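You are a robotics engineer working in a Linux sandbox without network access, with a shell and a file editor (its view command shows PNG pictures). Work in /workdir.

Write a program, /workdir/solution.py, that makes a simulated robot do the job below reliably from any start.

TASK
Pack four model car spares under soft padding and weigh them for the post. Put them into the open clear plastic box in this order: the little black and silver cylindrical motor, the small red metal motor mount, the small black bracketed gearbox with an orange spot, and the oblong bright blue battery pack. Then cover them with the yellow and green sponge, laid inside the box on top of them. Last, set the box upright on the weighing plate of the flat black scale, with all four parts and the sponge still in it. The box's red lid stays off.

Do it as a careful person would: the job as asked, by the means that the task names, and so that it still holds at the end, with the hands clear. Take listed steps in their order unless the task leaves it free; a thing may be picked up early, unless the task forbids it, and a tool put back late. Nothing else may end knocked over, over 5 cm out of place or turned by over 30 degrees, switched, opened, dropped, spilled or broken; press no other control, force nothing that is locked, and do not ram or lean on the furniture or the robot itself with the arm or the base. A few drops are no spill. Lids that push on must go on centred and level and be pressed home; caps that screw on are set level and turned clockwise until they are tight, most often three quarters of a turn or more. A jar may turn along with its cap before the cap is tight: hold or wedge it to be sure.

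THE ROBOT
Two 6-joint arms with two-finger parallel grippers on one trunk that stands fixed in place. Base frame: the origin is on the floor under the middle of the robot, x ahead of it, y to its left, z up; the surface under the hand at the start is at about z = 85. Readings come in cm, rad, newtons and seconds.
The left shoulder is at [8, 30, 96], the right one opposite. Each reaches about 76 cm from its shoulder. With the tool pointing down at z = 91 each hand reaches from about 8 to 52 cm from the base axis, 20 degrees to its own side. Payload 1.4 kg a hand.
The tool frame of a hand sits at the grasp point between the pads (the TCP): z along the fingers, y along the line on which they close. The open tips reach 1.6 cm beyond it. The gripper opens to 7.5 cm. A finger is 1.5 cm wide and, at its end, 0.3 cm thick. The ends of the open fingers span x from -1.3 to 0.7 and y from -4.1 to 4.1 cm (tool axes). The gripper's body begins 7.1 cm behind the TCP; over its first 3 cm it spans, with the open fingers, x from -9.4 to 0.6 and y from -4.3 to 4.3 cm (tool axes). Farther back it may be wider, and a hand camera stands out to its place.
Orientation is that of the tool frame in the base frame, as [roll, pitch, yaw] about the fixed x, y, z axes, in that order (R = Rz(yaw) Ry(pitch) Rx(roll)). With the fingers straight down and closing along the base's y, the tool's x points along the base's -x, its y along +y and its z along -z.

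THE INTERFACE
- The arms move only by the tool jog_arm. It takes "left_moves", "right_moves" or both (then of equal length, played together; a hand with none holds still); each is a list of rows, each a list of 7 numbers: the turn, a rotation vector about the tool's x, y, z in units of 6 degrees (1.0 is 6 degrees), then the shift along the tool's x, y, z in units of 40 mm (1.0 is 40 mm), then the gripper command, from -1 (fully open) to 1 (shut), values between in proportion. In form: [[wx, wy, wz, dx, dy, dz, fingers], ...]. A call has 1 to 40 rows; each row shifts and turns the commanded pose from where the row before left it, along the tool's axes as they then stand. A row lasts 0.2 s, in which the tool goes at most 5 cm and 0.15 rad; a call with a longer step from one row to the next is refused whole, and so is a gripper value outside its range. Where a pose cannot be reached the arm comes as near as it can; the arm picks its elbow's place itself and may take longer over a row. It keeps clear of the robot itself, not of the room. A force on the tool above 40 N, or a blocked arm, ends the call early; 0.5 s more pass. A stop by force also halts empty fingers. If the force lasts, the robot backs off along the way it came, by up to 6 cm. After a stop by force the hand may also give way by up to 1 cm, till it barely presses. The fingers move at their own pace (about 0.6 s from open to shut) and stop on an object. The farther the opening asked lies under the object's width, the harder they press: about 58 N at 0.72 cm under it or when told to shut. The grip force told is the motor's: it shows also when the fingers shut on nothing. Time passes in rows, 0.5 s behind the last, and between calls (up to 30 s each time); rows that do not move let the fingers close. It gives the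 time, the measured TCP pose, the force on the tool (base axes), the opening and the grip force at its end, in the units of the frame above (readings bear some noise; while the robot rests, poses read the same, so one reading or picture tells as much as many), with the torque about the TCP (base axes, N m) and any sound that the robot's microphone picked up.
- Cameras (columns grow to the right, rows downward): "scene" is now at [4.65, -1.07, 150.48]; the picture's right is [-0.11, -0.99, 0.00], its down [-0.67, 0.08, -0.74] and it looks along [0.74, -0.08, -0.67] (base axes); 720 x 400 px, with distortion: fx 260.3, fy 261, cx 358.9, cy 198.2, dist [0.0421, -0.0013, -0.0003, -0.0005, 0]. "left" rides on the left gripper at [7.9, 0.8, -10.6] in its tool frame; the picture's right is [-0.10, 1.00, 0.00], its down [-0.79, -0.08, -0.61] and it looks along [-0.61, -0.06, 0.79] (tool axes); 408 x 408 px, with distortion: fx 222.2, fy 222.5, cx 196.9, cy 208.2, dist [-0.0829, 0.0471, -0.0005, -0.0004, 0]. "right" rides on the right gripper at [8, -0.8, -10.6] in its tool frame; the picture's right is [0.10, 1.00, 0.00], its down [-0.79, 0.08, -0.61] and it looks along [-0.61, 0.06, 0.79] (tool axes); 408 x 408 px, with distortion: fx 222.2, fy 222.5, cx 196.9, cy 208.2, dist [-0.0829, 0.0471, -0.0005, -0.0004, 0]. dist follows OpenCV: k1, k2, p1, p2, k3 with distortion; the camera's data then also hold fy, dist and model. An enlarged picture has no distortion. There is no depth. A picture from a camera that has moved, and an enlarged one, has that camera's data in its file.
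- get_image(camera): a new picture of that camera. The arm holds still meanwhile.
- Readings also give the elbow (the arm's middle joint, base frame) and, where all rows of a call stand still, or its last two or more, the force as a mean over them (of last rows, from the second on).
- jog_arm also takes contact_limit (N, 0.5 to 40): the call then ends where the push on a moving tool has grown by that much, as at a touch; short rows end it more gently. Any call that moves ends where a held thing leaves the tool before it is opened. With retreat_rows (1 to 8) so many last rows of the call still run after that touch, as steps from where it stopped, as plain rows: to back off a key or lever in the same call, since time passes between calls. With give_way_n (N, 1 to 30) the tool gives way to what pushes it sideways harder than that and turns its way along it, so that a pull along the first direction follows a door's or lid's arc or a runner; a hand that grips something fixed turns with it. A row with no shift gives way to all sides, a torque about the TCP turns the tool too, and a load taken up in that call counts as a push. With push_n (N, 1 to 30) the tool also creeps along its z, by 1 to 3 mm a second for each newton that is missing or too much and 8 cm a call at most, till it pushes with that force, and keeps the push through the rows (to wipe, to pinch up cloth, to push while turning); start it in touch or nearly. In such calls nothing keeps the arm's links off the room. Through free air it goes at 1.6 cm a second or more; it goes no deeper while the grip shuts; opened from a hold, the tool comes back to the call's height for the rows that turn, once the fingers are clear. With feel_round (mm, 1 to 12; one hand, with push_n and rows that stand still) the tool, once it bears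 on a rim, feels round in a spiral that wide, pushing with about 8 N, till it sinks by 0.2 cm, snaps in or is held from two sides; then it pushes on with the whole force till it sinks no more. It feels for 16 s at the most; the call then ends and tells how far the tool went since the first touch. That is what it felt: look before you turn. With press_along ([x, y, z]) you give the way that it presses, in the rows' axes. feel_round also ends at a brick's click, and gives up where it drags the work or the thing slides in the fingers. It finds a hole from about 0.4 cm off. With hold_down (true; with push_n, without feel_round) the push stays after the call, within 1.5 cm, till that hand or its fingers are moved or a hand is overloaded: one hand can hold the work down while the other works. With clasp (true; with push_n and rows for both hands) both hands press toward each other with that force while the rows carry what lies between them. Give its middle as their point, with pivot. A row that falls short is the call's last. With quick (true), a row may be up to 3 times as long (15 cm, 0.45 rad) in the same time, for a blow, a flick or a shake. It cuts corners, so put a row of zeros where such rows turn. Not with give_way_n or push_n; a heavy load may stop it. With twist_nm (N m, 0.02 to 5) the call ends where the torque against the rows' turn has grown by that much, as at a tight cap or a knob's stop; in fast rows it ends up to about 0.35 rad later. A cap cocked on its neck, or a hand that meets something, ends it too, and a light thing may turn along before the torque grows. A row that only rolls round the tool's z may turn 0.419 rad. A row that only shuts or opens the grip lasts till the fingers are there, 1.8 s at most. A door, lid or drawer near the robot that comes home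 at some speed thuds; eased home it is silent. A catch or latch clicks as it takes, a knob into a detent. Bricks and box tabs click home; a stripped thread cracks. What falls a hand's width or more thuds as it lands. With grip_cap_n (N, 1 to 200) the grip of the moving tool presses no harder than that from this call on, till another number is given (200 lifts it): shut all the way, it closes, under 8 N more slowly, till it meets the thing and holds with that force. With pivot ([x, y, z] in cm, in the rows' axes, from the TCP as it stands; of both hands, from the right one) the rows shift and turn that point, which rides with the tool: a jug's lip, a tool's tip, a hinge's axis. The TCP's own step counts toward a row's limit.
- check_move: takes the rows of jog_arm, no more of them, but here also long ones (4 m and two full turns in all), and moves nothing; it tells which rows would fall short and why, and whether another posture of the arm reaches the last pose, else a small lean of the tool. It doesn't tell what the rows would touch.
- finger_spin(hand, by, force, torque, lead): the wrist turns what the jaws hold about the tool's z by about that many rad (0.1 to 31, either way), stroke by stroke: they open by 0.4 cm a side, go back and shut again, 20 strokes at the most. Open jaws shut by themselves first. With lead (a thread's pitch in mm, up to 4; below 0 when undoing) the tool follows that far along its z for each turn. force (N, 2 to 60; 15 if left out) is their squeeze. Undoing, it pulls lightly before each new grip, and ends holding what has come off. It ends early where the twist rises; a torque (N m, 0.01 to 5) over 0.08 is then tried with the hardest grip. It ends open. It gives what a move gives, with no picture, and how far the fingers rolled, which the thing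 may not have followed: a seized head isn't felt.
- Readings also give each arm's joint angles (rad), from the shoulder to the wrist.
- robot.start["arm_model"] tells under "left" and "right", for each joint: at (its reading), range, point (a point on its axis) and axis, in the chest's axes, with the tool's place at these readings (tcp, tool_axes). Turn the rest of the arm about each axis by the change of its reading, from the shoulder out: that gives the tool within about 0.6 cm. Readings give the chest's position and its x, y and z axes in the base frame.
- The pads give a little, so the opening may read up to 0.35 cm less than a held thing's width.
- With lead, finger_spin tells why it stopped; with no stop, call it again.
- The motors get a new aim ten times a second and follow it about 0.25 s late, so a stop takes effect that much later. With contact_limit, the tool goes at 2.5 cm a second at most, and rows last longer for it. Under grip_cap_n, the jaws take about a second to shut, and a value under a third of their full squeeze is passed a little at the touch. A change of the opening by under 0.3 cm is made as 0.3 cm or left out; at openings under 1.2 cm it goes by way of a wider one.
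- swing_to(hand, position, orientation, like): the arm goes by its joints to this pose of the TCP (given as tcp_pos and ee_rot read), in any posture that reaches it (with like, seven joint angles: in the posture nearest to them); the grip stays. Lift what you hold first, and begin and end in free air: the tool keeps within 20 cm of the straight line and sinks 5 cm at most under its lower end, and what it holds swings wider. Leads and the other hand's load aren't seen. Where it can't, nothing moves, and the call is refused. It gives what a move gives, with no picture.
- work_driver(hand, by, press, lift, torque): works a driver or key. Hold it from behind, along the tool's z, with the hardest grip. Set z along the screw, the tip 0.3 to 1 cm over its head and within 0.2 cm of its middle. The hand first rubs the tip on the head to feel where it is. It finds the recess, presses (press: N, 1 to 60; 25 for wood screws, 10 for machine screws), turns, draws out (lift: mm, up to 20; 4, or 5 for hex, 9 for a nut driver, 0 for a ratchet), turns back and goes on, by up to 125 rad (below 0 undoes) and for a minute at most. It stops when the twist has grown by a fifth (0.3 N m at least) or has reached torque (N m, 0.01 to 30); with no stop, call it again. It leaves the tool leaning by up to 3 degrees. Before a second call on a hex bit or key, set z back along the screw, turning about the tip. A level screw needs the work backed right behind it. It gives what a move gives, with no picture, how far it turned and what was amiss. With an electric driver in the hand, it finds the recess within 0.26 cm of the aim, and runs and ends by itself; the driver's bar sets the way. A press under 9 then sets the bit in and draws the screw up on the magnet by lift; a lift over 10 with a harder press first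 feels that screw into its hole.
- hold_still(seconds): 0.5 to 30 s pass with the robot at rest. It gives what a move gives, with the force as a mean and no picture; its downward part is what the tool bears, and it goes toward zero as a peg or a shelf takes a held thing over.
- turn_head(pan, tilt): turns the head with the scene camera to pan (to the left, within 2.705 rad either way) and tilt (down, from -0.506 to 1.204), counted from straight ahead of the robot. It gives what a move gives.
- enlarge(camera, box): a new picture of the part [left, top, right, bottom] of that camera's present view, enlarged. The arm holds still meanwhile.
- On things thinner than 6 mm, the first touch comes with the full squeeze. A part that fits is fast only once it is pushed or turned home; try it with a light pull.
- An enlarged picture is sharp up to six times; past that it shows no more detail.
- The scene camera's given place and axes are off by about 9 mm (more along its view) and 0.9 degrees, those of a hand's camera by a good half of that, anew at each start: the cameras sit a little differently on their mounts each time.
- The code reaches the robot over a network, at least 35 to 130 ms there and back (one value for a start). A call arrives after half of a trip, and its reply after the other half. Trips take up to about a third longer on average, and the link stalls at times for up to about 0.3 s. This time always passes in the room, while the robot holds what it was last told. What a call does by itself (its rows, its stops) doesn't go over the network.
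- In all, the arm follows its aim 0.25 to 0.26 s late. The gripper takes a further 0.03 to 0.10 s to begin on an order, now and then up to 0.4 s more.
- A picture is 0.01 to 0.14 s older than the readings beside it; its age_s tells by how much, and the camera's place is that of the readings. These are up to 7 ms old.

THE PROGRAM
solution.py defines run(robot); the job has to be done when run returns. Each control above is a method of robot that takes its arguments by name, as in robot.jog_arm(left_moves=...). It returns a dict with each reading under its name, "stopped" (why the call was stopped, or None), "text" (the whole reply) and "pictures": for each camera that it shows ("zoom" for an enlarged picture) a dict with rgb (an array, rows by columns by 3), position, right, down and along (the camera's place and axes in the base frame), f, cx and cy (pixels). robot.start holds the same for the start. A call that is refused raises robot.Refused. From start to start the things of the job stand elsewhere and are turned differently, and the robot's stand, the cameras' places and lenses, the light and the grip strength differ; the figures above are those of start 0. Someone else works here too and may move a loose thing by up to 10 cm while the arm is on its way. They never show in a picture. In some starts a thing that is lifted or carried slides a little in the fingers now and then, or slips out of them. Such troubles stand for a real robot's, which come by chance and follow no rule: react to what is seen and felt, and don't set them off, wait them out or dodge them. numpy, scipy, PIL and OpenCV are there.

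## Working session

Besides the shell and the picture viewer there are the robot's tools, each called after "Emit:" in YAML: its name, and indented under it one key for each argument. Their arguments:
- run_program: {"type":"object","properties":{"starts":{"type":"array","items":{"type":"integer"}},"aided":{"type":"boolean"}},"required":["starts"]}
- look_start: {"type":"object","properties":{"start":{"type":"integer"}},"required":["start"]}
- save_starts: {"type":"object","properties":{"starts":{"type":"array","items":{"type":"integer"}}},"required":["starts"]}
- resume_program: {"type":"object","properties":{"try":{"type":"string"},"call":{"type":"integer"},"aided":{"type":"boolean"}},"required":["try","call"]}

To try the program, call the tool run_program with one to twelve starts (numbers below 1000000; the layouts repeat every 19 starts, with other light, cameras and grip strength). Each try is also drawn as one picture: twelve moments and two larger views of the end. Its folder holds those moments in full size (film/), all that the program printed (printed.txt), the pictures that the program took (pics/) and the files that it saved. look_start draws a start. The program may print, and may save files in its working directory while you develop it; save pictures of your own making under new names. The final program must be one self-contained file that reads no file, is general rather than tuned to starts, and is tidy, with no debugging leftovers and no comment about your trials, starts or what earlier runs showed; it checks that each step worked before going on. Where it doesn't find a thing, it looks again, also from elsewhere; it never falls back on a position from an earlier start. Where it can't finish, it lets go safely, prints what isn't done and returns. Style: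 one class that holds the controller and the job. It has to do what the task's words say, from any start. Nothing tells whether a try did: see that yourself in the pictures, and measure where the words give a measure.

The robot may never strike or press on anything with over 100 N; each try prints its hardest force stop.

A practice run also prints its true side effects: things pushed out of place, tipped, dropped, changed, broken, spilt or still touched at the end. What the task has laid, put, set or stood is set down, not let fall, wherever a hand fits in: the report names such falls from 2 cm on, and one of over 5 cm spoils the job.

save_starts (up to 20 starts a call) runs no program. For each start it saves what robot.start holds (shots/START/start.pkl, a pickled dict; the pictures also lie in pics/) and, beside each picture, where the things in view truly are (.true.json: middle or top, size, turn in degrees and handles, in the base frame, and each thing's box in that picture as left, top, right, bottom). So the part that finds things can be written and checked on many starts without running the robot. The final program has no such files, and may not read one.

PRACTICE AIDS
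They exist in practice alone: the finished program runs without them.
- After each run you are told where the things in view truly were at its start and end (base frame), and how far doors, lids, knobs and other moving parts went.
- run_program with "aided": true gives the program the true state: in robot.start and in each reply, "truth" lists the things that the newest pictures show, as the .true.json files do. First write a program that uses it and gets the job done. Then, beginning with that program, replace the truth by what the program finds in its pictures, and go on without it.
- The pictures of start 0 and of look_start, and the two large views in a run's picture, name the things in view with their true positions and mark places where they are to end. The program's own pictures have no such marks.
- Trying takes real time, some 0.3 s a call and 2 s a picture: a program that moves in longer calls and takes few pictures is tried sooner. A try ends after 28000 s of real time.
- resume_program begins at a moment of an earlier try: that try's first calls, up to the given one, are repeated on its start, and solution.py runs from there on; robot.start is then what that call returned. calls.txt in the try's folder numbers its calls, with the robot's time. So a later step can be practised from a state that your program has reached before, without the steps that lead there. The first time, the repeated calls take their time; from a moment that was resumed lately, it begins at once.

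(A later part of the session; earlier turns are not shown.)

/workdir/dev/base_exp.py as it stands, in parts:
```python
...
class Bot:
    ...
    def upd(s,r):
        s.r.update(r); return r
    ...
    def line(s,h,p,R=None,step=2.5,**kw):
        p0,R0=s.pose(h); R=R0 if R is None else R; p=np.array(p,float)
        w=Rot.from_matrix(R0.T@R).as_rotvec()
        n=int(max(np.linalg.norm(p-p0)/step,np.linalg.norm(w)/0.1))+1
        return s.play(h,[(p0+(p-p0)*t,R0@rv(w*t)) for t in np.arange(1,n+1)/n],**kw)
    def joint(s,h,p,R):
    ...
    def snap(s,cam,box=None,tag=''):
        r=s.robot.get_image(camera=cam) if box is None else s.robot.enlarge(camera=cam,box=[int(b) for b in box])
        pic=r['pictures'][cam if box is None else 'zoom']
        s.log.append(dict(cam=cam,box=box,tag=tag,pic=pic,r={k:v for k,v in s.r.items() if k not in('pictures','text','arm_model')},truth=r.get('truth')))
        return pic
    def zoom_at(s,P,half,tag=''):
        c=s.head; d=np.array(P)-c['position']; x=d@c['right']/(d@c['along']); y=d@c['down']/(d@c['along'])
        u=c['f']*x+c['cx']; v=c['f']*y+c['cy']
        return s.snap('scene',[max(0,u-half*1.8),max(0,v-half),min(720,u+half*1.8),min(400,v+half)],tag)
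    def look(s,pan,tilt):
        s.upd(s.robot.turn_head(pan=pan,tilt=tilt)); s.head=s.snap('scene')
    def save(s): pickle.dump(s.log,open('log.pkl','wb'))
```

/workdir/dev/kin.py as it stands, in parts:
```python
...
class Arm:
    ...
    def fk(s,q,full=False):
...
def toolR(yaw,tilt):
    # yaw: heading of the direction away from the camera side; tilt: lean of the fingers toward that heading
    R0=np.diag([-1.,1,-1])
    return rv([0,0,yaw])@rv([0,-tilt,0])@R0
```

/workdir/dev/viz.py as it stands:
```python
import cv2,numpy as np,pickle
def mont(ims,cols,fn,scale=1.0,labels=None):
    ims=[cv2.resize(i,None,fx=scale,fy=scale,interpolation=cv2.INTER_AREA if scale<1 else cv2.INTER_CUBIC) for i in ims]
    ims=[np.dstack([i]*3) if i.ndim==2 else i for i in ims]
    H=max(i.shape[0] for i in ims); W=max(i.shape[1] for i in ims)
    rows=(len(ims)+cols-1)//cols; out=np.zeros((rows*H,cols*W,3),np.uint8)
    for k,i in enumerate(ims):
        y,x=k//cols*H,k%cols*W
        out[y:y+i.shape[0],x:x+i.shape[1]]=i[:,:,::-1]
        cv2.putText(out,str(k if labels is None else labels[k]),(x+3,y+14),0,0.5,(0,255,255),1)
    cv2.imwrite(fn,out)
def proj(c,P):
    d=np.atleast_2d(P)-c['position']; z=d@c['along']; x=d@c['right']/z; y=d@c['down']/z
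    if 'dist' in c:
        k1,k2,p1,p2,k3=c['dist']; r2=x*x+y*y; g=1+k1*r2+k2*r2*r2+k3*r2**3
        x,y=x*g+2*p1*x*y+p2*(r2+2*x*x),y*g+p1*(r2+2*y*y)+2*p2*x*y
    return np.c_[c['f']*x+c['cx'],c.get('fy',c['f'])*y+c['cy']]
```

View /tmp/a.png

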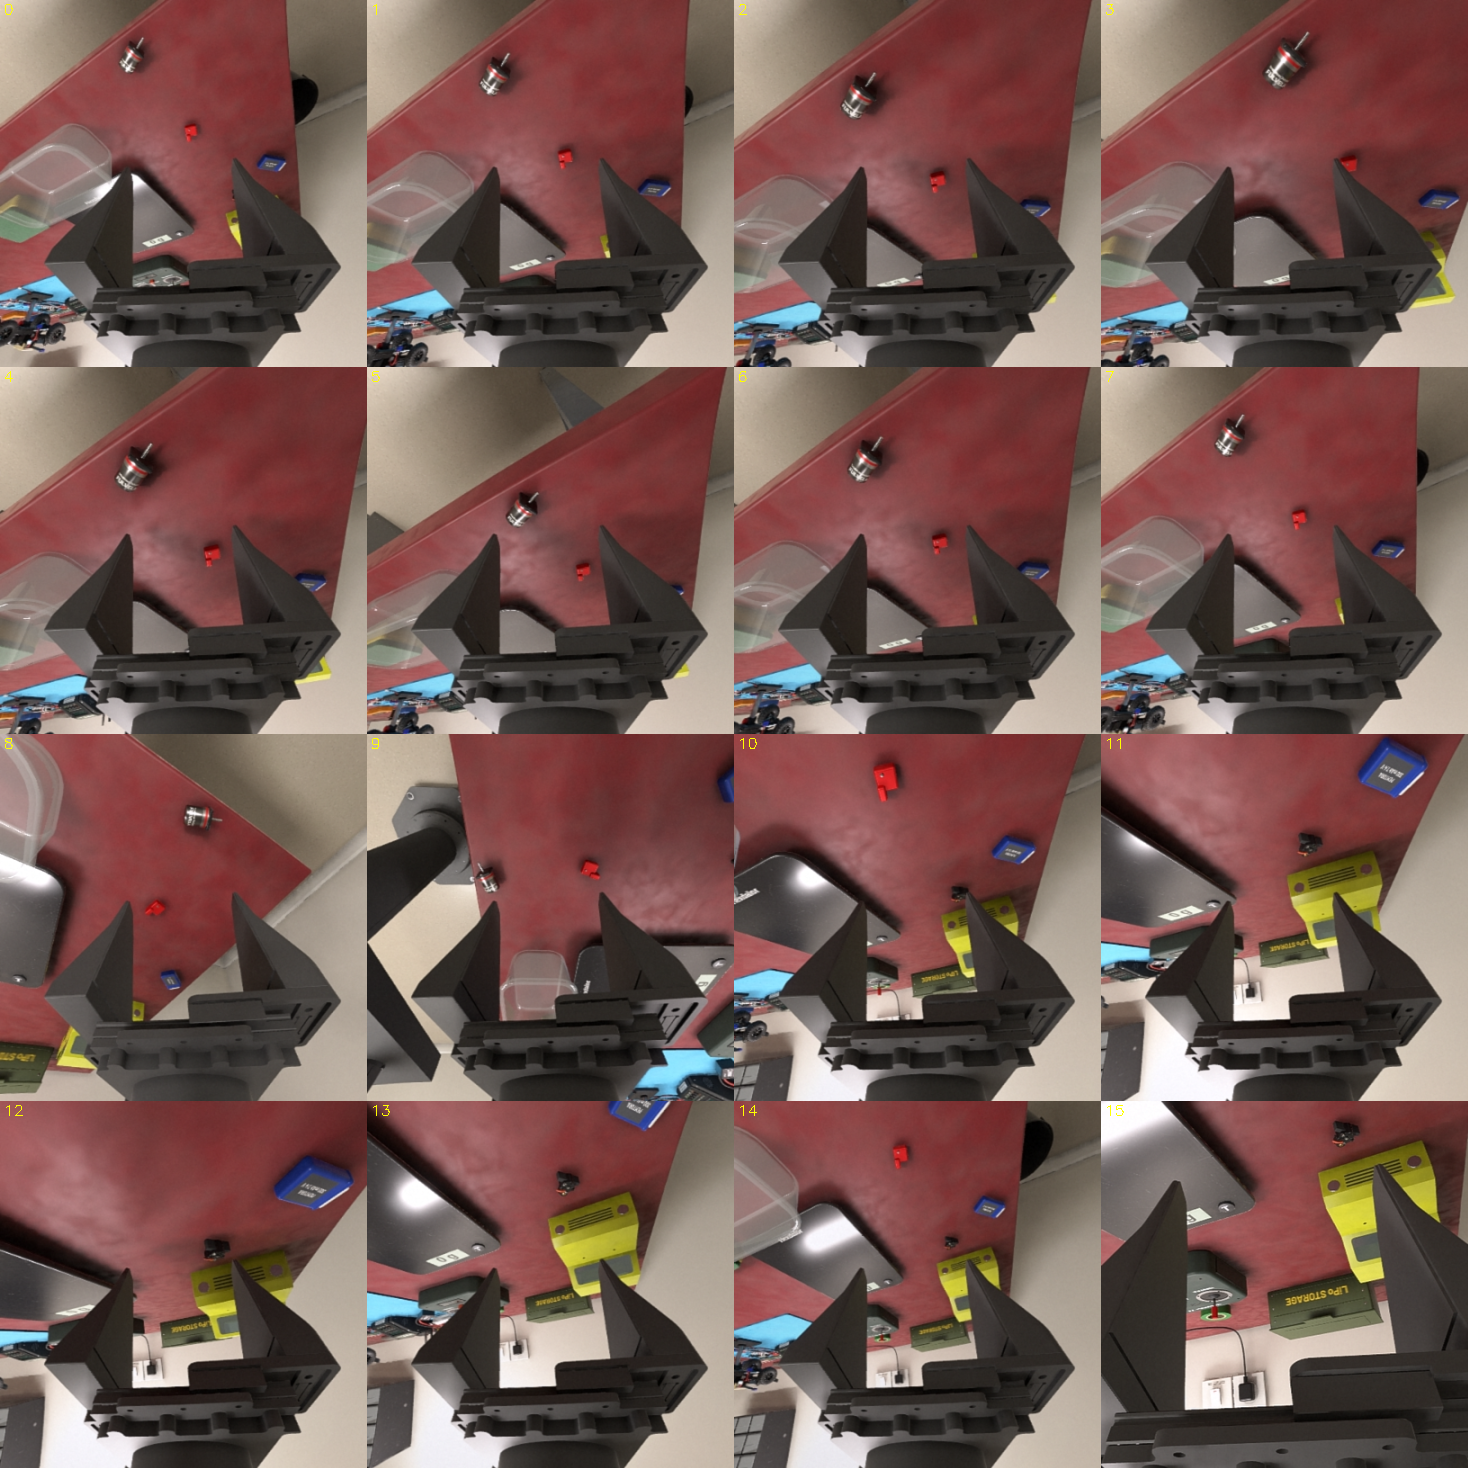

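View /tmp/b.png

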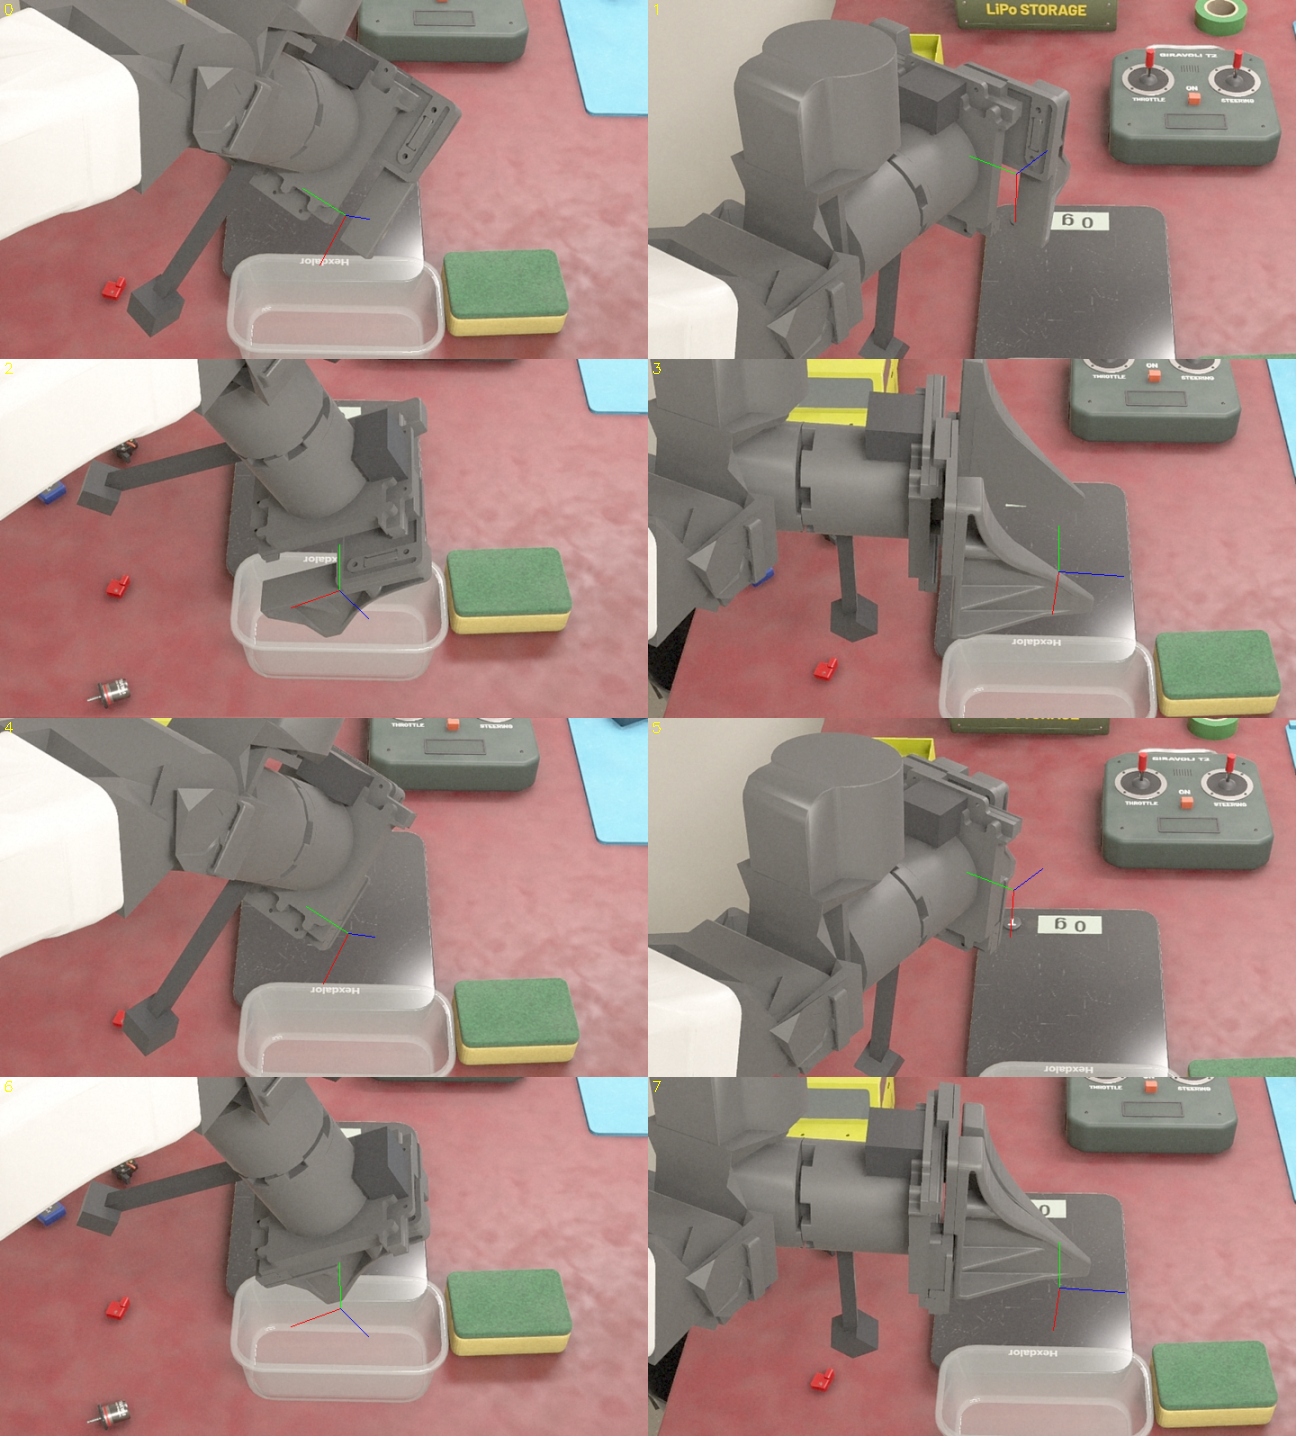

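```bash
cd /workdir/dev && cat >> viz.py <<'EOF'
def ortho(c,x0,x1,y0,y1,z,res=10,img=None):
    xs=x1-(np.arange(int((x1-x0)*res))+.5)/res; ys=y1-(np.arange(int((y1-y0)*res))+.5)/res
    X,Y=np.meshgrid(xs,ys,indexing='ij'); P=np.c_[X.ravel(),Y.ravel(),np.full(X.size,z)]
    uv=proj(c,P).astype(np.float32); d=(P-c['position']); zz=d@c['along']
    uv[(zz<1)|(np.hypot(d@c['right'],d@c['down'])>1.8*zz)]=-99
    uv=uv.reshape(*X.shape,2)
    return cv2.remap(c['rgb'] if img is None else img,uv[...,0],uv[...,1],cv2.INTER_LINEAR)
EOF
python3 -c "
from viz import *
L=pickle.load(open('../runs/003_start0/log.pkl','rb'))
M=[l for l in L if l['tag']=='map']; H=[l for l in L if l['tag']=='hover']; W=[l for l in L if l['tag']=='wide']
ims=[]
def bp(a,m):
    m=m.astype(np.float32); f=lambda s: cv2.GaussianBlur(a*m,(0,0),s)/(cv2.GaussianBlur(m,(0,0),s)+1e-4)
    return np.clip(128+(f(2)-f(15))*m*1500,0,255).astype(np.uint8)
for k in range(3):
  for l in (M[0],W[0],H[0],H[8],H[10]):
    o=ortho(l['pic'],36,66,4,30,85); f=o.astype(np.float32)+1
    m=(f[...,0]>1.3*f[...,1])&(f[...,0]>50)&(f[...,0]<4*f[...,1]); m=cv2.erode(m.astype(np.uint8),np.ones((7,7)))
    ims.append([o,bp(np.log(np.maximum(f[...,0]**2.2-f[...,1]**2.2,1))/2.2,m),bp(np.log(f[...,1]),m)][k])
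mont(ims,5,'/tmp/a.png',1.0)
print(M[0]['pic']['f'],W[0]['pic']['f'])
"
```

```text
1157.5 614.6
```

View /tmp/a.png

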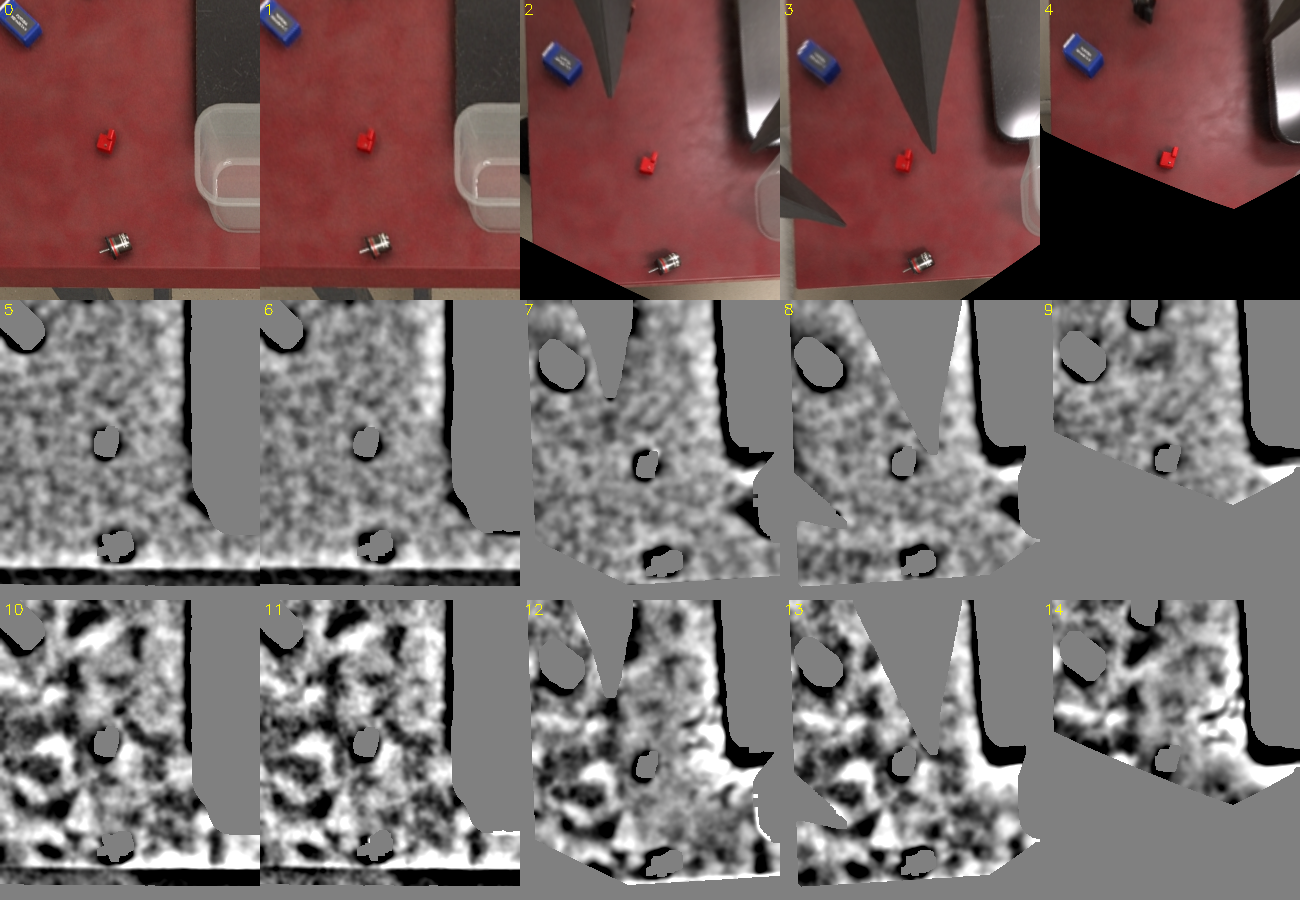

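```bash
cd /workdir/dev && cat > reg.py <<'EOF'
import numpy as np, cv2
from scipy.spatial.transform import Rotation as Rot
from scipy.optimize import least_squares
def rv(v): return Rot.from_rotvec(v).as_matrix()
class View:
    def __init__(s,pic):
        s.rgb=pic['rgb']; s.C=np.array(pic['position'],float)
        s.R=Rot.from_matrix(np.c_[pic['right'],pic['down'],pic['along']]).as_matrix()
        s.K=np.array([[pic['f'],0,pic['cx']],[0,pic.get('fy',pic['f']),pic['cy']],[0,0,1]]); s.dist=np.array(pic.get('dist',np.zeros(5)),float)
    def moved(s,C,R):
        import copy; v=copy.copy(s); v.C=C; v.R=R; return v
    def project(s,P):
        d=(np.asarray(P)-s.C)@s.R; z=np.maximum(d[...,2],1e-3); x=d[...,0]/z; y=d[...,1]/z
        k1,k2,p1,p2,_=s.dist; r2=np.minimum(x*x+y*y,4); g=1+k1*r2+k2*r2*r2
        return np.stack([s.K[0,0]*(x*g+2*p1*x*y+p2*(r2+2*x*x))+s.K[0,2],s.K[1,1]*(y*g+p1*(r2+2*y*y)+2*p2*x*y)+s.K[1,2]],-1)
    def rays(s,uv):
        n=cv2.undistortPoints(np.asarray(uv,float).reshape(-1,1,2),s.K,s.dist).reshape(-1,2)
        d=np.c_[n,np.ones(len(n))]@s.R.T; return d/np.linalg.norm(d,axis=1)[:,None]
    def hit(s,uv,z):
        d=s.rays(uv); return s.C+d*((z-s.C[2])/d[:,2])[:,None]
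    def sample(s,img,P):
        uv=np.clip(s.project(P),-99,9999).astype(np.float32); return cv2.remap(img,uv[...,0],uv[...,1],cv2.INTER_LINEAR)
RES=8
def grid(x0,y0,nx,ny,z,res=RES):
    X,Y=np.meshgrid(x0+np.arange(nx)/res,y0+np.arange(ny)/res,indexing='ij'); return np.dstack([X,Y,np.full(X.shape,z)])
def channels(rgb):
    f=cv2.GaussianBlur(rgb.astype(np.float32),(0,0),0.6)+1; r,g,b=f[...,0],f[...,1],f[...,2]; gb=(g+b)/2
    m=(r>1.25*gb)&(r>45)&(r<4.0*gb)&(np.abs(g-b)<0.45*(r-gb))
    a=np.log(np.maximum(r**2.2-gb**2.2,1))/2.2
    return np.dstack([a,np.log(gb),m.astype(np.float32)])
def texture(o):
    m=cv2.erode((o[...,2]>0.99).astype(np.uint8),np.ones((5,5),np.uint8)).astype(np.float32)
    G=lambda a,s: cv2.GaussianBlur(a,(0,0),s)
    mean=lambda a,s: G(a*m,s)/(G(m,s)+1e-4)
    out=[]
    for k,(s1,s2) in enumerate(((1.1,3.5),(1.2,6))):
        d=(mean(o[...,k],s1)-mean(o[...,k],s2))*m
        out.append(d/np.sqrt(mean(d*d,5)+1e-6))
    return np.dstack(out).astype(np.float32),m
class Map:
    def __init__(s,views,z=85.):
        s.x0,s.y0,s.z=25,-50,z; P=grid(s.x0,s.y0,65*RES,100*RES,z)
        T=0;W=0
        for v in views:
            t,m=texture(v.sample(channels(v.rgb),P)); w=m*v.K[0,0]/1000; T=T+t*w[...,None]; W=W+w
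        s.T=(T/np.maximum(W,1e-3)[...,None]).astype(np.float32); s.M=(W>0).astype(np.float32)
    def matches(s,v,ch,half,reach,stride):
        h=v.C[2]-s.z; span=min(2.2*h,30)
        lo=np.maximum(((v.C[:2]-span-[s.x0,s.y0])*RES).astype(int),0); hi=np.minimum(((v.C[:2]+span-[s.x0,s.y0])*RES).astype(int),s.M.shape)
        P=grid(s.x0+lo[0]/RES,s.y0+lo[1]/RES,hi[0]-lo[0],hi[1]-lo[1],s.z)
        t,m=texture(v.sample(ch,P))
        H=int(half*RES); D=int(reach*RES); out=[]
        T=np.pad(s.T,((H+D,H+D),(H+D,H+D),(0,0)))
        for i in range(H,m.shape[0]-H,int(stride*RES)):
            for j in range(H,m.shape[1]-H,int(stride*RES)):
                mm=m[i-H:i+H+1,j-H:j+H+1]
                if mm.mean()<0.6: continue
                a,b=i+lo[0],j+lo[1]
                sc=cv2.matchTemplate(T[a:a+2*(H+D)+1,b:b+2*(H+D)+1],t[i-H:i+H+1,j-H:j+H+1],cv2.TM_CCORR)/(2*mm.sum())
                u,w=np.unravel_index(sc.argmax(),sc.shape)
                if not(0<u<2*D and 0<w<2*D): continue
                sub=lambda l,c,r: 0.5*(l-r)/(l-2*c+r-1e-9)
                d=np.array([u-D+sub(*sc[u-1:u+2,w]),w-D+sub(*sc[u,w-1:w+2]),0])/RES
                c=np.array(np.nonzero(mm)).mean(1)-H; p=P[i,j]+np.r_[c/RES,0]
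                out.append([*p,*(p+d),sc[u,w]])
        return np.array(out).reshape(-1,7)
    def locate(s,v0,tcp,verbose=False,start=None):
        ch=channels(v0.rgb); v=v0 if start is None else start
        def pose(x): D=rv(x[:3]); return tcp+x[3:]+D@(v0.C-tcp),D@v0.R
        x=np.zeros(6); rng=np.random.default_rng(0); info=[]
        for half,reach,stride,tol in ((2.5,5,2,0.5),(2,1.5,1.5,0.25),(1.5,0.6,1.5,0.12)):
            m=s.matches(v,ch,half,reach,stride)
            if len(m)<6: return None,info
            m=m[m[:,6]>0.2]
            if len(m)<6: return None,info
            d=(m[:,:3]-v.C)@v.R
            def res(x):
                C,R=pose(x); e=d@R.T; return ((C+e*((s.z-C[2])/np.minimum(e[:,2],-1e-3))[:,None])-m[:,3:6])[:,:2]
            prior=np.r_[[1/0.08]*3,[1/1.0]*3]
            if reach>1:
                A,inl=cv2.estimateAffine2D(m[:,:2].copy(),m[:,3:5].copy(),ransacReprojThreshold=tol*1.5)
                if A is None: return None,info
                w=inl.ravel()>0
            else: w=np.linalg.norm(res(x),axis=1)<0.4
            for it in range(3):
                sol=least_squares(lambda x: np.r_[(res(x)[w]/tol*2).ravel(),x*prior],x,loss='soft_l1'); x=sol.x
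                w=np.linalg.norm(res(x),axis=1)<tol*1.5
            v=v0.moved(*pose(x)); info.append((len(m),int(w.sum()),round(float(np.median(m[w,6])) if w.any() else 0,2)))
        cov=np.linalg.inv(sol.jac.T@sol.jac)
        return (v,x,np.sqrt(np.diag(cov))),info
EOF
cat > t1.py <<'EOF'
import sys,time,pickle
from reg import *
from kin import Arm
np.set_printoptions(suppress=True,precision=2,linewidth=200)
L=pickle.load(open(sys.argv[1]+'/log.pkl','rb'))
st=pickle.load(open('../shots/0/start.pkl','rb')); arm=Arm(st['arm_model']['left'])
t=time.time(); M=Map([View(l['pic']) for l in L if l['tag']=='map']); print(time.time()-t)
for l in L:
    if l['tag']!='hover': continue
    t=time.time(); tcp=np.array(l['r']['left_tcp_pos']); r,info=M.locate(View(l['pic']),tcp)
    if r is None: print(tcp,None,info); continue
    q=np.array(l['r']['left_joint angles'])[[0,1,3,4,5,6]]; p,R,P,A=arm.fk(q,True); J=np.vstack([A.T,np.cross(A,p-P).T])
    print(tcp,'rot',np.degrees(r[1][:3]),'dp',r[1][3:],'sd',r[2][3:],'dq',np.degrees(np.linalg.solve(J,r[1])).round(1),info[-1],info[0],round(time.time()-t,1))
EOF
python3 t1.py ../runs/003_start0
```

```text
0.2968881130218506
[45.19 17.13 97.31] rot [ 3.92 -1.57 -2.73] dp [1.1  1.54 1.08] sd [0.01 0.02 0.02] dq [-0.7  1.6 -5.   3.1  3.5 -4.1] (227, 209, 0.64) (119, 110, 0.53) 0.5
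[45.17 16.99 92.31] rot [ 3.98 -1.59 -2.73] dp [1.15 1.58 0.92] sd [0.01 0.02 0.01] dq [-0.7  1.  -3.7  2.4  3.6 -4.2] (198, 182, 0.62) (101, 89, 0.49) 0.4
[44.96 17.1  89.1 ] rot [ 3.78 -1.8  -2.78] dp [1.15 1.63 0.82] sd [0.01 0.01 0.01] dq [-0.8  0.5 -2.6  1.6  3.5 -4.3] (167, 154, 0.59) (79, 66, 0.45) 0.4
[44.82 12.93 88.83] rot [ 3.62 -2.14 -2.75] dp [1.19 1.56 0.78] sd [0.01 0.01 0.01] dq [-0.8  0.3 -2.4  1.5  3.5 -4.2] (154, 149, 0.59) (75, 68, 0.46) 0.4
[44.74 16.65 88.35] rot [ 3.95 -1.64 -2.9 ] dp [1.12 1.45 0.71] sd [0.01 0.01 0.01] dq [-0.5  0.7 -2.8  1.8  3.7 -4. ] (149, 138, 0.53) (76, 64, 0.42) 0.4
[41.19 17.2  88.87] rot [ 3.77 -1.69 -2.84] dp [1.16 1.7  0.8 ] sd [0.01 0.01 0.01] dq [-1.   0.4 -2.4  1.7  3.4 -4.5] (162, 144, 0.54) (79, 67, 0.4) 0.4
[44.7  16.94 89.76] rot [ 3.84 -1.65 -2.84] dp [1.11 1.53 0.87] sd [0.01 0.01 0.01] dq [-0.7  0.6 -2.9  2.   3.4 -4.2] (171, 162, 0.58) (86, 73, 0.44) 0.4
[45.39 16.98 93.1 ] rot [ 4.   -1.63 -2.9 ] dp [1.08 1.45 0.97] sd [0.01 0.02 0.01] dq [-0.5  1.1 -3.9  2.5  3.6 -4.1] (207, 191, 0.63) (109, 94, 0.51) 0.5
[44.76 17.15 92.88] rot [ 4.56 -1.65 -3.56] dp [1.18 1.22 0.57] sd [0.01 0.02 0.02] dq [ 0.1  2.4 -5.9  3.   4.8 -3.4] (185, 169, 0.68) (95, 93, 0.59) 0.4
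[45.05 17.14 92.87] rot [ 3.07 -1.14 -3.43] dp [1.62 1.69 1.19] sd [0.02 0.02 0.02] dq [-1.4  1.9 -5.3  3.6  3.3 -4.8] (193, 173, 0.64) (99, 78, 0.56) 0.4
[54.8  16.82 93.16] rot [ 4.57 -1.55 -1.86] dp [0.94 1.34 0.77] sd [0.01 0.02 0.02] dq [-0.3  1.4 -4.   2.3  3.5 -4. ] (178, 154, 0.62) (85, 81, 0.49) 0.4
[61.99 17.01 93.31] rot [ 4.68 -1.36 -0.87] dp [0.94 1.29 0.64] sd [0.02 0.02 0.02] dq [-0.2  2.2 -5.4  2.9  3.3 -3.7] (125, 111, 0.59) (60, 55, 0.51) 0.3
[62.22 17.16 89.1 ] rot [ 4.49 -1.21 -0.91] dp [0.97 1.35 0.54] sd [0.02 0.01 0.02] dq [-0.4  1.7 -4.3  2.5  3.  -3.7] (84, 79, 0.52) (41, 36, 0.42) 0.2
[61.95 17.23 96.87] rot [ 4.45 -1.02 -1.16] dp [0.95 1.39 0.76] sd [0.02 0.02 0.03] dq [-0.5  4.3 -9.8  5.5  2.8 -4. ] (138, 120, 0.58) (60, 55, 0.52) 0.3
[ 50.5   17.01 100.36] rot [ 4.79 -1.62 -1.65] dp [0.93 1.48 0.89] sd [0.02 0.03 0.03] dq [-0.3  1.9 -5.   2.9  3.8 -3.8] (175, 160, 0.66) (98, 89, 0.57) 0.4
```

```bash
cd /workdir/dev && cat > e2.py <<'EOF'
def run(robot):
    b=Bot(robot); rad=np.radians
    for h,sg in (('left',1),('right',-1)):
        p,R=b.pose(h); b.line(h,p+[0,0,8])
        b.joint(h,[28,sg*58,100],toolR(sg*rad(55),rad(10)))
    b.look(0,0.9)
    for P in ([48,14,85],[62,14,85],[48,-14,85],[62,-14,85]): b.zoom_at(P,45,'map')
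    R=toolR(rad(-10),rad(15))
    b.joint('left',[46,21,97],R); b.snap('left',tag='hover')
    b.snap('left',[125,150,285,220],'tips')
    steps=[]
    def step(d,n=1,**kw):
        row=[0,0,0,*(R.T@np.array(d)/4/n),b.grip['left']]
        r=b.upd(robot.jog_arm(left_moves=[[float(x) for x in row]]*n,**kw))
        steps.append((d,r['left_tcp_pos'],r['left_joint angles'],r['left_wrist_force'],r['stopped'],r['time'],r['left_ee_rot']))
    for _ in range(3): step([0,0,0])
    for ax in range(3):
        for sg in (1,-1,-1,1):
            for _ in range(5): step(list(np.eye(3)[ax]*0.2*sg))
    b.joint('left',[46,21,89],R); b.snap('left',tag='hover')
    step([0,0,0])
    for _ in range(14):
        step([0,0,-0.3])
        if _%2: b.snap('left',tag='hover')
    step([0,0,4],2)
    step([0,0,-5],10,contact_limit=4); b.snap('left',tag='hover')
    step([0,0,0]); step([0,0,0.3]); step([0,0,0.3]); step([0,0,0.3]);step([0,0,8],3)
    for g in (0,0.5,1,-1):
        b.grip['left']=g; step([0,0,0]); print(g,b.r['left_grip_width'],b.r['left_gripper_force']); b.snap('left',tag='jaws')
    for name,P in (('motor',[39.8,16.2,85.8]),('mount',[50.1,17.5,85.5]),('gear',[66.3,19,85.6])):
        b.zoom_at(np.array(P)+[1.4,1.7,0],20,'part')
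    b.log.append(dict(tag='steps',steps=steps)); b.save()
EOF
cat kin.py base_exp.py e2.py > ../solution.py
```

```text
(no output)
```

Emit:
run_program:
  starts: [0]

```text
start 0: the program ran to its end; ended at 87 s after 119 calls; force stops 0; side effects: none; picture: runs/004_start0/film.png
truly, at the start (base frame, cm): brushless motor middle [39.8, 16.2, 85.8], turned 22.0 degrees; food box middle [45.0, 0.0, 88.0], turned -90.0 degrees; motor mount middle [50.1, 17.5, 85.5], turned -106.0 degrees; small bracketed gearbox middle [66.3, 19.0, 85.6], turned -36.0 degrees; small battery pack middle [61.4, 25.8, 85.5], turned -133.0 degrees; sponge middle [49.2, -14.7, 86.6]; scale pan top [59.2, 0.0, 86.8], turned 90.0 degrees; scale middle [61.0, 0.0, 85.9], turned 90.0 degrees; scale tare button middle [69.6, 5.5, 86.9], slid to -0.0 (shut 0.0, open 0.2); front right wheel middle [73.1, -53.0, 96.6], turned to -0.0 degrees (shut 0.0, open 360.0)
truly, at the end (base frame, cm): brushless motor middle [39.8, 16.2, 85.8], turned 22.0 degrees; food box middle [45.0, 0.0, 88.0], turned -90.0 degrees; motor mount middle [50.1, 17.5, 85.5], turned -106.0 degrees; small bracketed gearbox middle [66.3, 19.0, 85.6], turned -36.0 degrees; small battery pack middle [61.4, 25.8, 85.5], turned -133.0 degrees; sponge middle [49.2, -14.7, 86.6]; scale pan top [59.2, 0.0, 86.8], turned 90.0 degrees; scale middle [61.0, 0.0, 85.9], turned 90.0 degrees; scale tare button middle [69.6, 5.5, 86.9], slid to -0.0 (shut 0.0, open 0.2); pickup body shell middle [83.9, 20.5, 88.8], turned -90.0 degrees
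truly, parts that move: scale tare button slides from 0 (shut) to 2 (open) mm: -0 at the start, -0 to -0 on the way, -0 at the end; front right wheel turns from 0 (shut) to 360 (open) degrees: -0 at the start, -0 to -0 on the way, -0 at the end
0 3.8 0.0
0.5 1.91 0.0
1 0.0 44.9
-1 7.49 0.1
```

```bash
cd /workdir/dev && python3 -c "
from viz import *
np.set_printoptions(suppress=True,precision=2,linewidth=200)
L=pickle.load(open('../runs/004_start0/log.pkl','rb'))
S=L[-1]['steps']; c=np.zeros(3); p0=np.array(S[0][1]); q0=np.array(S[0][2])
for i,s in enumerate(S):
    if i==63: c=np.zeros(3); p0=np.array(s[1]); q0=np.array(s[2]); print('--',p0)
    c+=s[0]
    if i<63 and not (i<13 or 43<=i<58): continue
    print(i,c,np.array(s[1])-p0,((np.array(s[2])-q0)*1000).round().astype(int)[[0,1,3,4,5,6]],s[3],s[4] or '')
mont([l['pic']['rgb'] for l in L if l['tag'] in('tips','jaws')]+[l['pic']['rgb'][:,156:564] for l in L if l['tag'] in('part',)],4,'/tmp/a.png',0.9)
" ; python3 t1.py ../runs/004_start0 | cut -c1-90
```

```text
0 [0. 0. 0.] [0. 0. 0.] [0 0 0 0 0 0] [-4.2, 1.1, -2.2] 
1 [0. 0. 0.] [0.01 0.   0.  ] [0 0 0 0 0 0] [-5.3, 0.4, -2.1] 
2 [0. 0. 0.] [0.01 0.   0.01] [0 0 0 0 0 0] [-4.3, 0.5, -1.7] 
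3 [0.2 0.  0. ] [ 0.26 -0.09  0.13] [  0   7 -14   2   0   0] [-7.8, 2.4, -3.2] 
4 [0.4 0.  0. ] [ 0.5  -0.1   0.13] [ -2  15 -28   5   0   0] [-5.3, 0.8, -3.0] 
5 [0.6 0.  0. ] [ 0.68 -0.14  0.2 ] [ -2  24 -42  12   0   0] [-5.8, 1.9, -2.2] 
6 [0.8 0.  0. ] [ 0.96 -0.13  0.21] [ -4  36 -61  19   0  -2] [-9.4, 1.1, -3.7] 
7 [1. 0. 0.] [ 1.21 -0.16  0.24] [ -4  48 -80  26   0  -3] [-5.4, 2.0, -2.9] 
8 [0.8 0.  0. ] [ 1.2  -0.16  0.26] [ -4  48 -80  26   0  -3] [1.1, 0.7, 0.5] 
9 [0.6 0.  0. ] [ 0.97 -0.13 -0.01] [ -4  47 -70  26   0  -3] [2.7, -0.4, 1.5] 
10 [0.4 0.  0. ] [ 0.66 -0.1  -0.32] [ -2  45 -54  24   0  -3] [3.4, -1.3, -0.1] 
11 [0.2 0.  0. ] [ 0.48 -0.03 -0.21] [ -4  34 -44  23   0  -3] [4.5, -1.2, 2.1] 
12 [0. 0. 0.] [ 0.23 -0.03 -0.32] [ -2  24 -25  14   0  -3] [6.1, -1.7, 2.5] 
43 [-0.  -0.   0.2] [ 0.04 -0.33  0.19] [  7   3 -12   7   3   4] [-2.2, 0.4, -1.9] 
44 [-0.  -0.   0.4] [ 0.01 -0.28  0.3 ] [  7   3 -16  12   2   4] [-4.2, 0.1, -3.6] 
45 [-0.  -0.   0.6] [ 0.09 -0.31  0.66] [  7   5 -32  23   2   4] [-3.6, 1.1, -1.9] 
46 [-0.  -0.   0.8] [ 0.06 -0.31  0.86] [  7   5 -40  31   2   4] [-4.7, -0.2, -2.0] 
47 [-0. -0.  1.] [ 0.04 -0.29  1.  ] [  7   5 -46  37   2   4] [-4.8, 0.9, -3.1] 
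48 [-0.  -0.   0.8] [ 0.04 -0.29  1.  ] [  7   5 -46  37   2   4] [-1.9, 0.5, -1.0] 
49 [-0.  -0.   0.6] [ 0.09 -0.3   1.  ] [  7   5 -44  35   2   4] [2.4, -1.2, 1.0] 
50 [-0.  -0.   0.4] [ 0.16 -0.32  0.87] [  5   5 -39  26   2   4] [0.7, -0.2, 1.7] 
51 [-0.  -0.   0.2] [ 0.11 -0.3   0.52] [  5   3 -26  17   3   4] [1.5, -1.3, 1.4] 
52 [-0. -0.  0.] [ 0.09 -0.28  0.25] [  5   3 -14   9   3   4] [2.1, -0.6, 1.7] 
53 [-0.  -0.  -0.2] [ 0.08 -0.28  0.05] [ 5  3 -5  0  2  4] [4.6, -1.4, 2.7] 
54 [-0.  -0.  -0.4] [ 0.13 -0.3  -0.02] [ 5  3 -4 -4  2  4] [1.1, -1.2, 2.1] 
55 [-0.  -0.  -0.6] [ 0.09 -0.21 -0.42] [  5   3  14 -17   2   2] [2.2, -0.3, 0.8] 
56 [-0.  -0.  -0.8] [ 0.11 -0.26 -0.61] [  5   3  19 -26   3   2] [6.2, -3.0, 2.7] 
57 [-0. -0. -1.] [ 0.15 -0.24 -0.8 ] [  5   3  28 -35   3   2] [4.4, -1.5, 3.2] 
-- [46.05 20.81 89.86]
63 [0. 0. 0.] [0. 0. 0.] [0 0 0 0 0 0] [-0.2, -0.9, 0.8] 
64 [ 0.   0.  -0.3] [ 0.04  0.01 -0.35] [  0   4   9 -12   0   0] [-0.3, 0.2, 1.5] 
65 [ 0.   0.  -0.6] [ 0.03  0.08 -0.53] [ -2   5  14 -19   0  -2] [-1.3, 0.7, 1.6] 
66 [ 0.   0.  -0.9] [ 0.07  0.09 -0.83] [ -2   7  23 -31   0  -2] [0.5, -1.1, 1.6] 
67 [ 0.   0.  -1.2] [ 0.05  0.11 -1.27] [ -2  12  33 -43   0  -2] [-0.2, 0.5, 2.0] 
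68 [ 0.   0.  -1.5] [ 0.08  0.1  -1.52] [ -2  16  38 -54   0  -2] [0.5, 0.1, 2.1] 
69 [ 0.   0.  -1.8] [ 0.14  0.13 -1.75] [ -4  19  42 -62   0  -4] [-0.3, -1.1, 1.4] 
70 [ 0.   0.  -2.1] [ 0.12  0.19 -2.19] [ -5  25  52 -75  -1  -5] [4.4, -2.0, 1.5] 
71 [ 0.   0.  -2.4] [ 0.16  0.29 -2.49] [ -7  28  61 -89  -1  -5] [-0.6, -0.7, 1.8] 
72 [ 0.   0.  -2.7] [ 0.22  0.29 -2.83] [ -9  33  66 -99  -1  -7] [-0.5, 0.1, 1.9] 
73 [ 0.  0. -3.] [ 0.18  0.29 -2.99] [  -7   33   71 -106   -1   -7] [-2.7, -0.1, 0.7] 
74 [ 0.   0.  -3.3] [ 0.18  0.28 -3.01] [  -7   33   71 -106   -1   -7] [-0.9, -0.4, 3.3] 
75 [ 0.   0.  -3.6] [ 0.18  0.28 -3.04] [  -7   35   73 -108   -1   -7] [0.7, 0.4, 7.0] 
76 [ 0.   0.  -3.9] [ 0.21  0.31 -3.05] [ -11   35   73 -109   -7   -9] [2.2, -1.0, 7.4] 
77 [ 0.   0.  -4.2] [ 0.19  0.27 -3.08] [  -9   32   78 -115   -7   -9] [4.2, -1.3, 11.2] 
78 [ 0.   0.  -0.2] [-0.48  0.33 -1.99] [ -7  30  33 -27  -7  -9] [-1.3, 0.8, -3.3] 
79 [ 0.   0.  -5.2] [-0.22  0.38 -2.14] [ -9  28  42 -48  -8 -11] [-1.0, 0.6, -1.2] stopped in row 4 (left hand): the force on the tool changed by as much as was asked; the commanded pose now lies on the row's line, as far along as the tool got
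80 [ 0.   0.  -5.2] [-0.21  0.36 -2.14] [ -9  28  42 -48  -7 -11] [0.4, 0.2, -0.3] 
81 [ 0.   0.  -4.9] [-0.14  0.34 -2.02] [ -9  28  37 -45  -7 -11] [-3.5, 1.0, -1.0] 
82 [ 0.   0.  -4.6] [-0.2   0.37 -1.88] [ -9  28  31 -34  -7 -11] [-1.2, 0.8, -1.6] 
83 [ 0.   0.  -4.3] [-0.12  0.38 -1.56] [-11  28  19 -24  -8 -11] [1.1, -1.5, -1.2] 
84 [0.  0.  3.7] [0.02 0.28 6.41] [  -9    9 -271  294   -7   -9] [2.3, -1.4, -1.3] 
85 [0.  0.  3.7] [0.02 0.3  6.41] [  -9    9 -271  294   -7   -9] [-0.2, 0.1, -3.4] 
86 [0.  0.  3.7] [0.06 0.29 6.46] [  -9    9 -272  294   -7   -9] [0.4, -0.3, -1.6] 
87 [0.  0.  3.7] [0.06 0.29 6.47] [  -9    7 -272  294   -7   -9] [1.7, -0.4, -0.3] 
88 [0.  0.  3.7] [0.06 0.27 6.48] [  -9    7 -272  294   -7   -9] [1.6, -0.6, -1.0] 
0.30933475494384766
[45.84 21.11 97.25] rot [ 4.52 -1.11 -2.32] dp [0.99 1.57 1.08] sd [0.02 0.02 0.02] dq [-0
[46.06 20.81 89.86] rot [ 4.31 -1.41 -2.38] dp [1.02 1.55 0.82] sd [0.01 0.01 0.02] dq [-0
[46.08 20.89 89.33] rot [ 4.31 -1.39 -2.41] dp [0.97 1.46 0.84] sd [0.01 0.01 0.02] dq [-0
[46.1  20.92 88.59] rot [ 4.23 -1.4  -2.46] dp [1.   1.49 0.78] sd [0.01 0.01 0.02] dq [-0
[46.19 20.94 88.11] rot [ 4.21 -1.37 -2.43] dp [1.03 1.5  0.76] sd [0.02 0.01 0.02] dq [-0
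[46.21 21.1  87.37] rot [ 4.14 -1.43 -2.42] dp [1.04 1.52 0.76] sd [0.02 0.01 0.02] dq [-0
[46.23 21.1  86.87] rot [ 4.15 -1.37 -2.48] dp [1.06 1.52 0.72] sd [0.02 0.01 0.02] dq [-0
[46.23 21.09 86.82] rot [ 3.99 -1.46 -2.5 ] dp [1.06 1.54 0.77] sd [0.02 0.01 0.02] dq [-0
[46.24 21.08 86.78] rot [ 4.15 -1.42 -2.49] dp [1.03 1.54 0.79] sd [0.02 0.01 0.02] dq [-0
[45.83 21.19 87.72] rot [ 4.12 -1.31 -2.58] dp [1.03 1.57 0.72] sd [0.02 0.01 0.02] dq [-0
```

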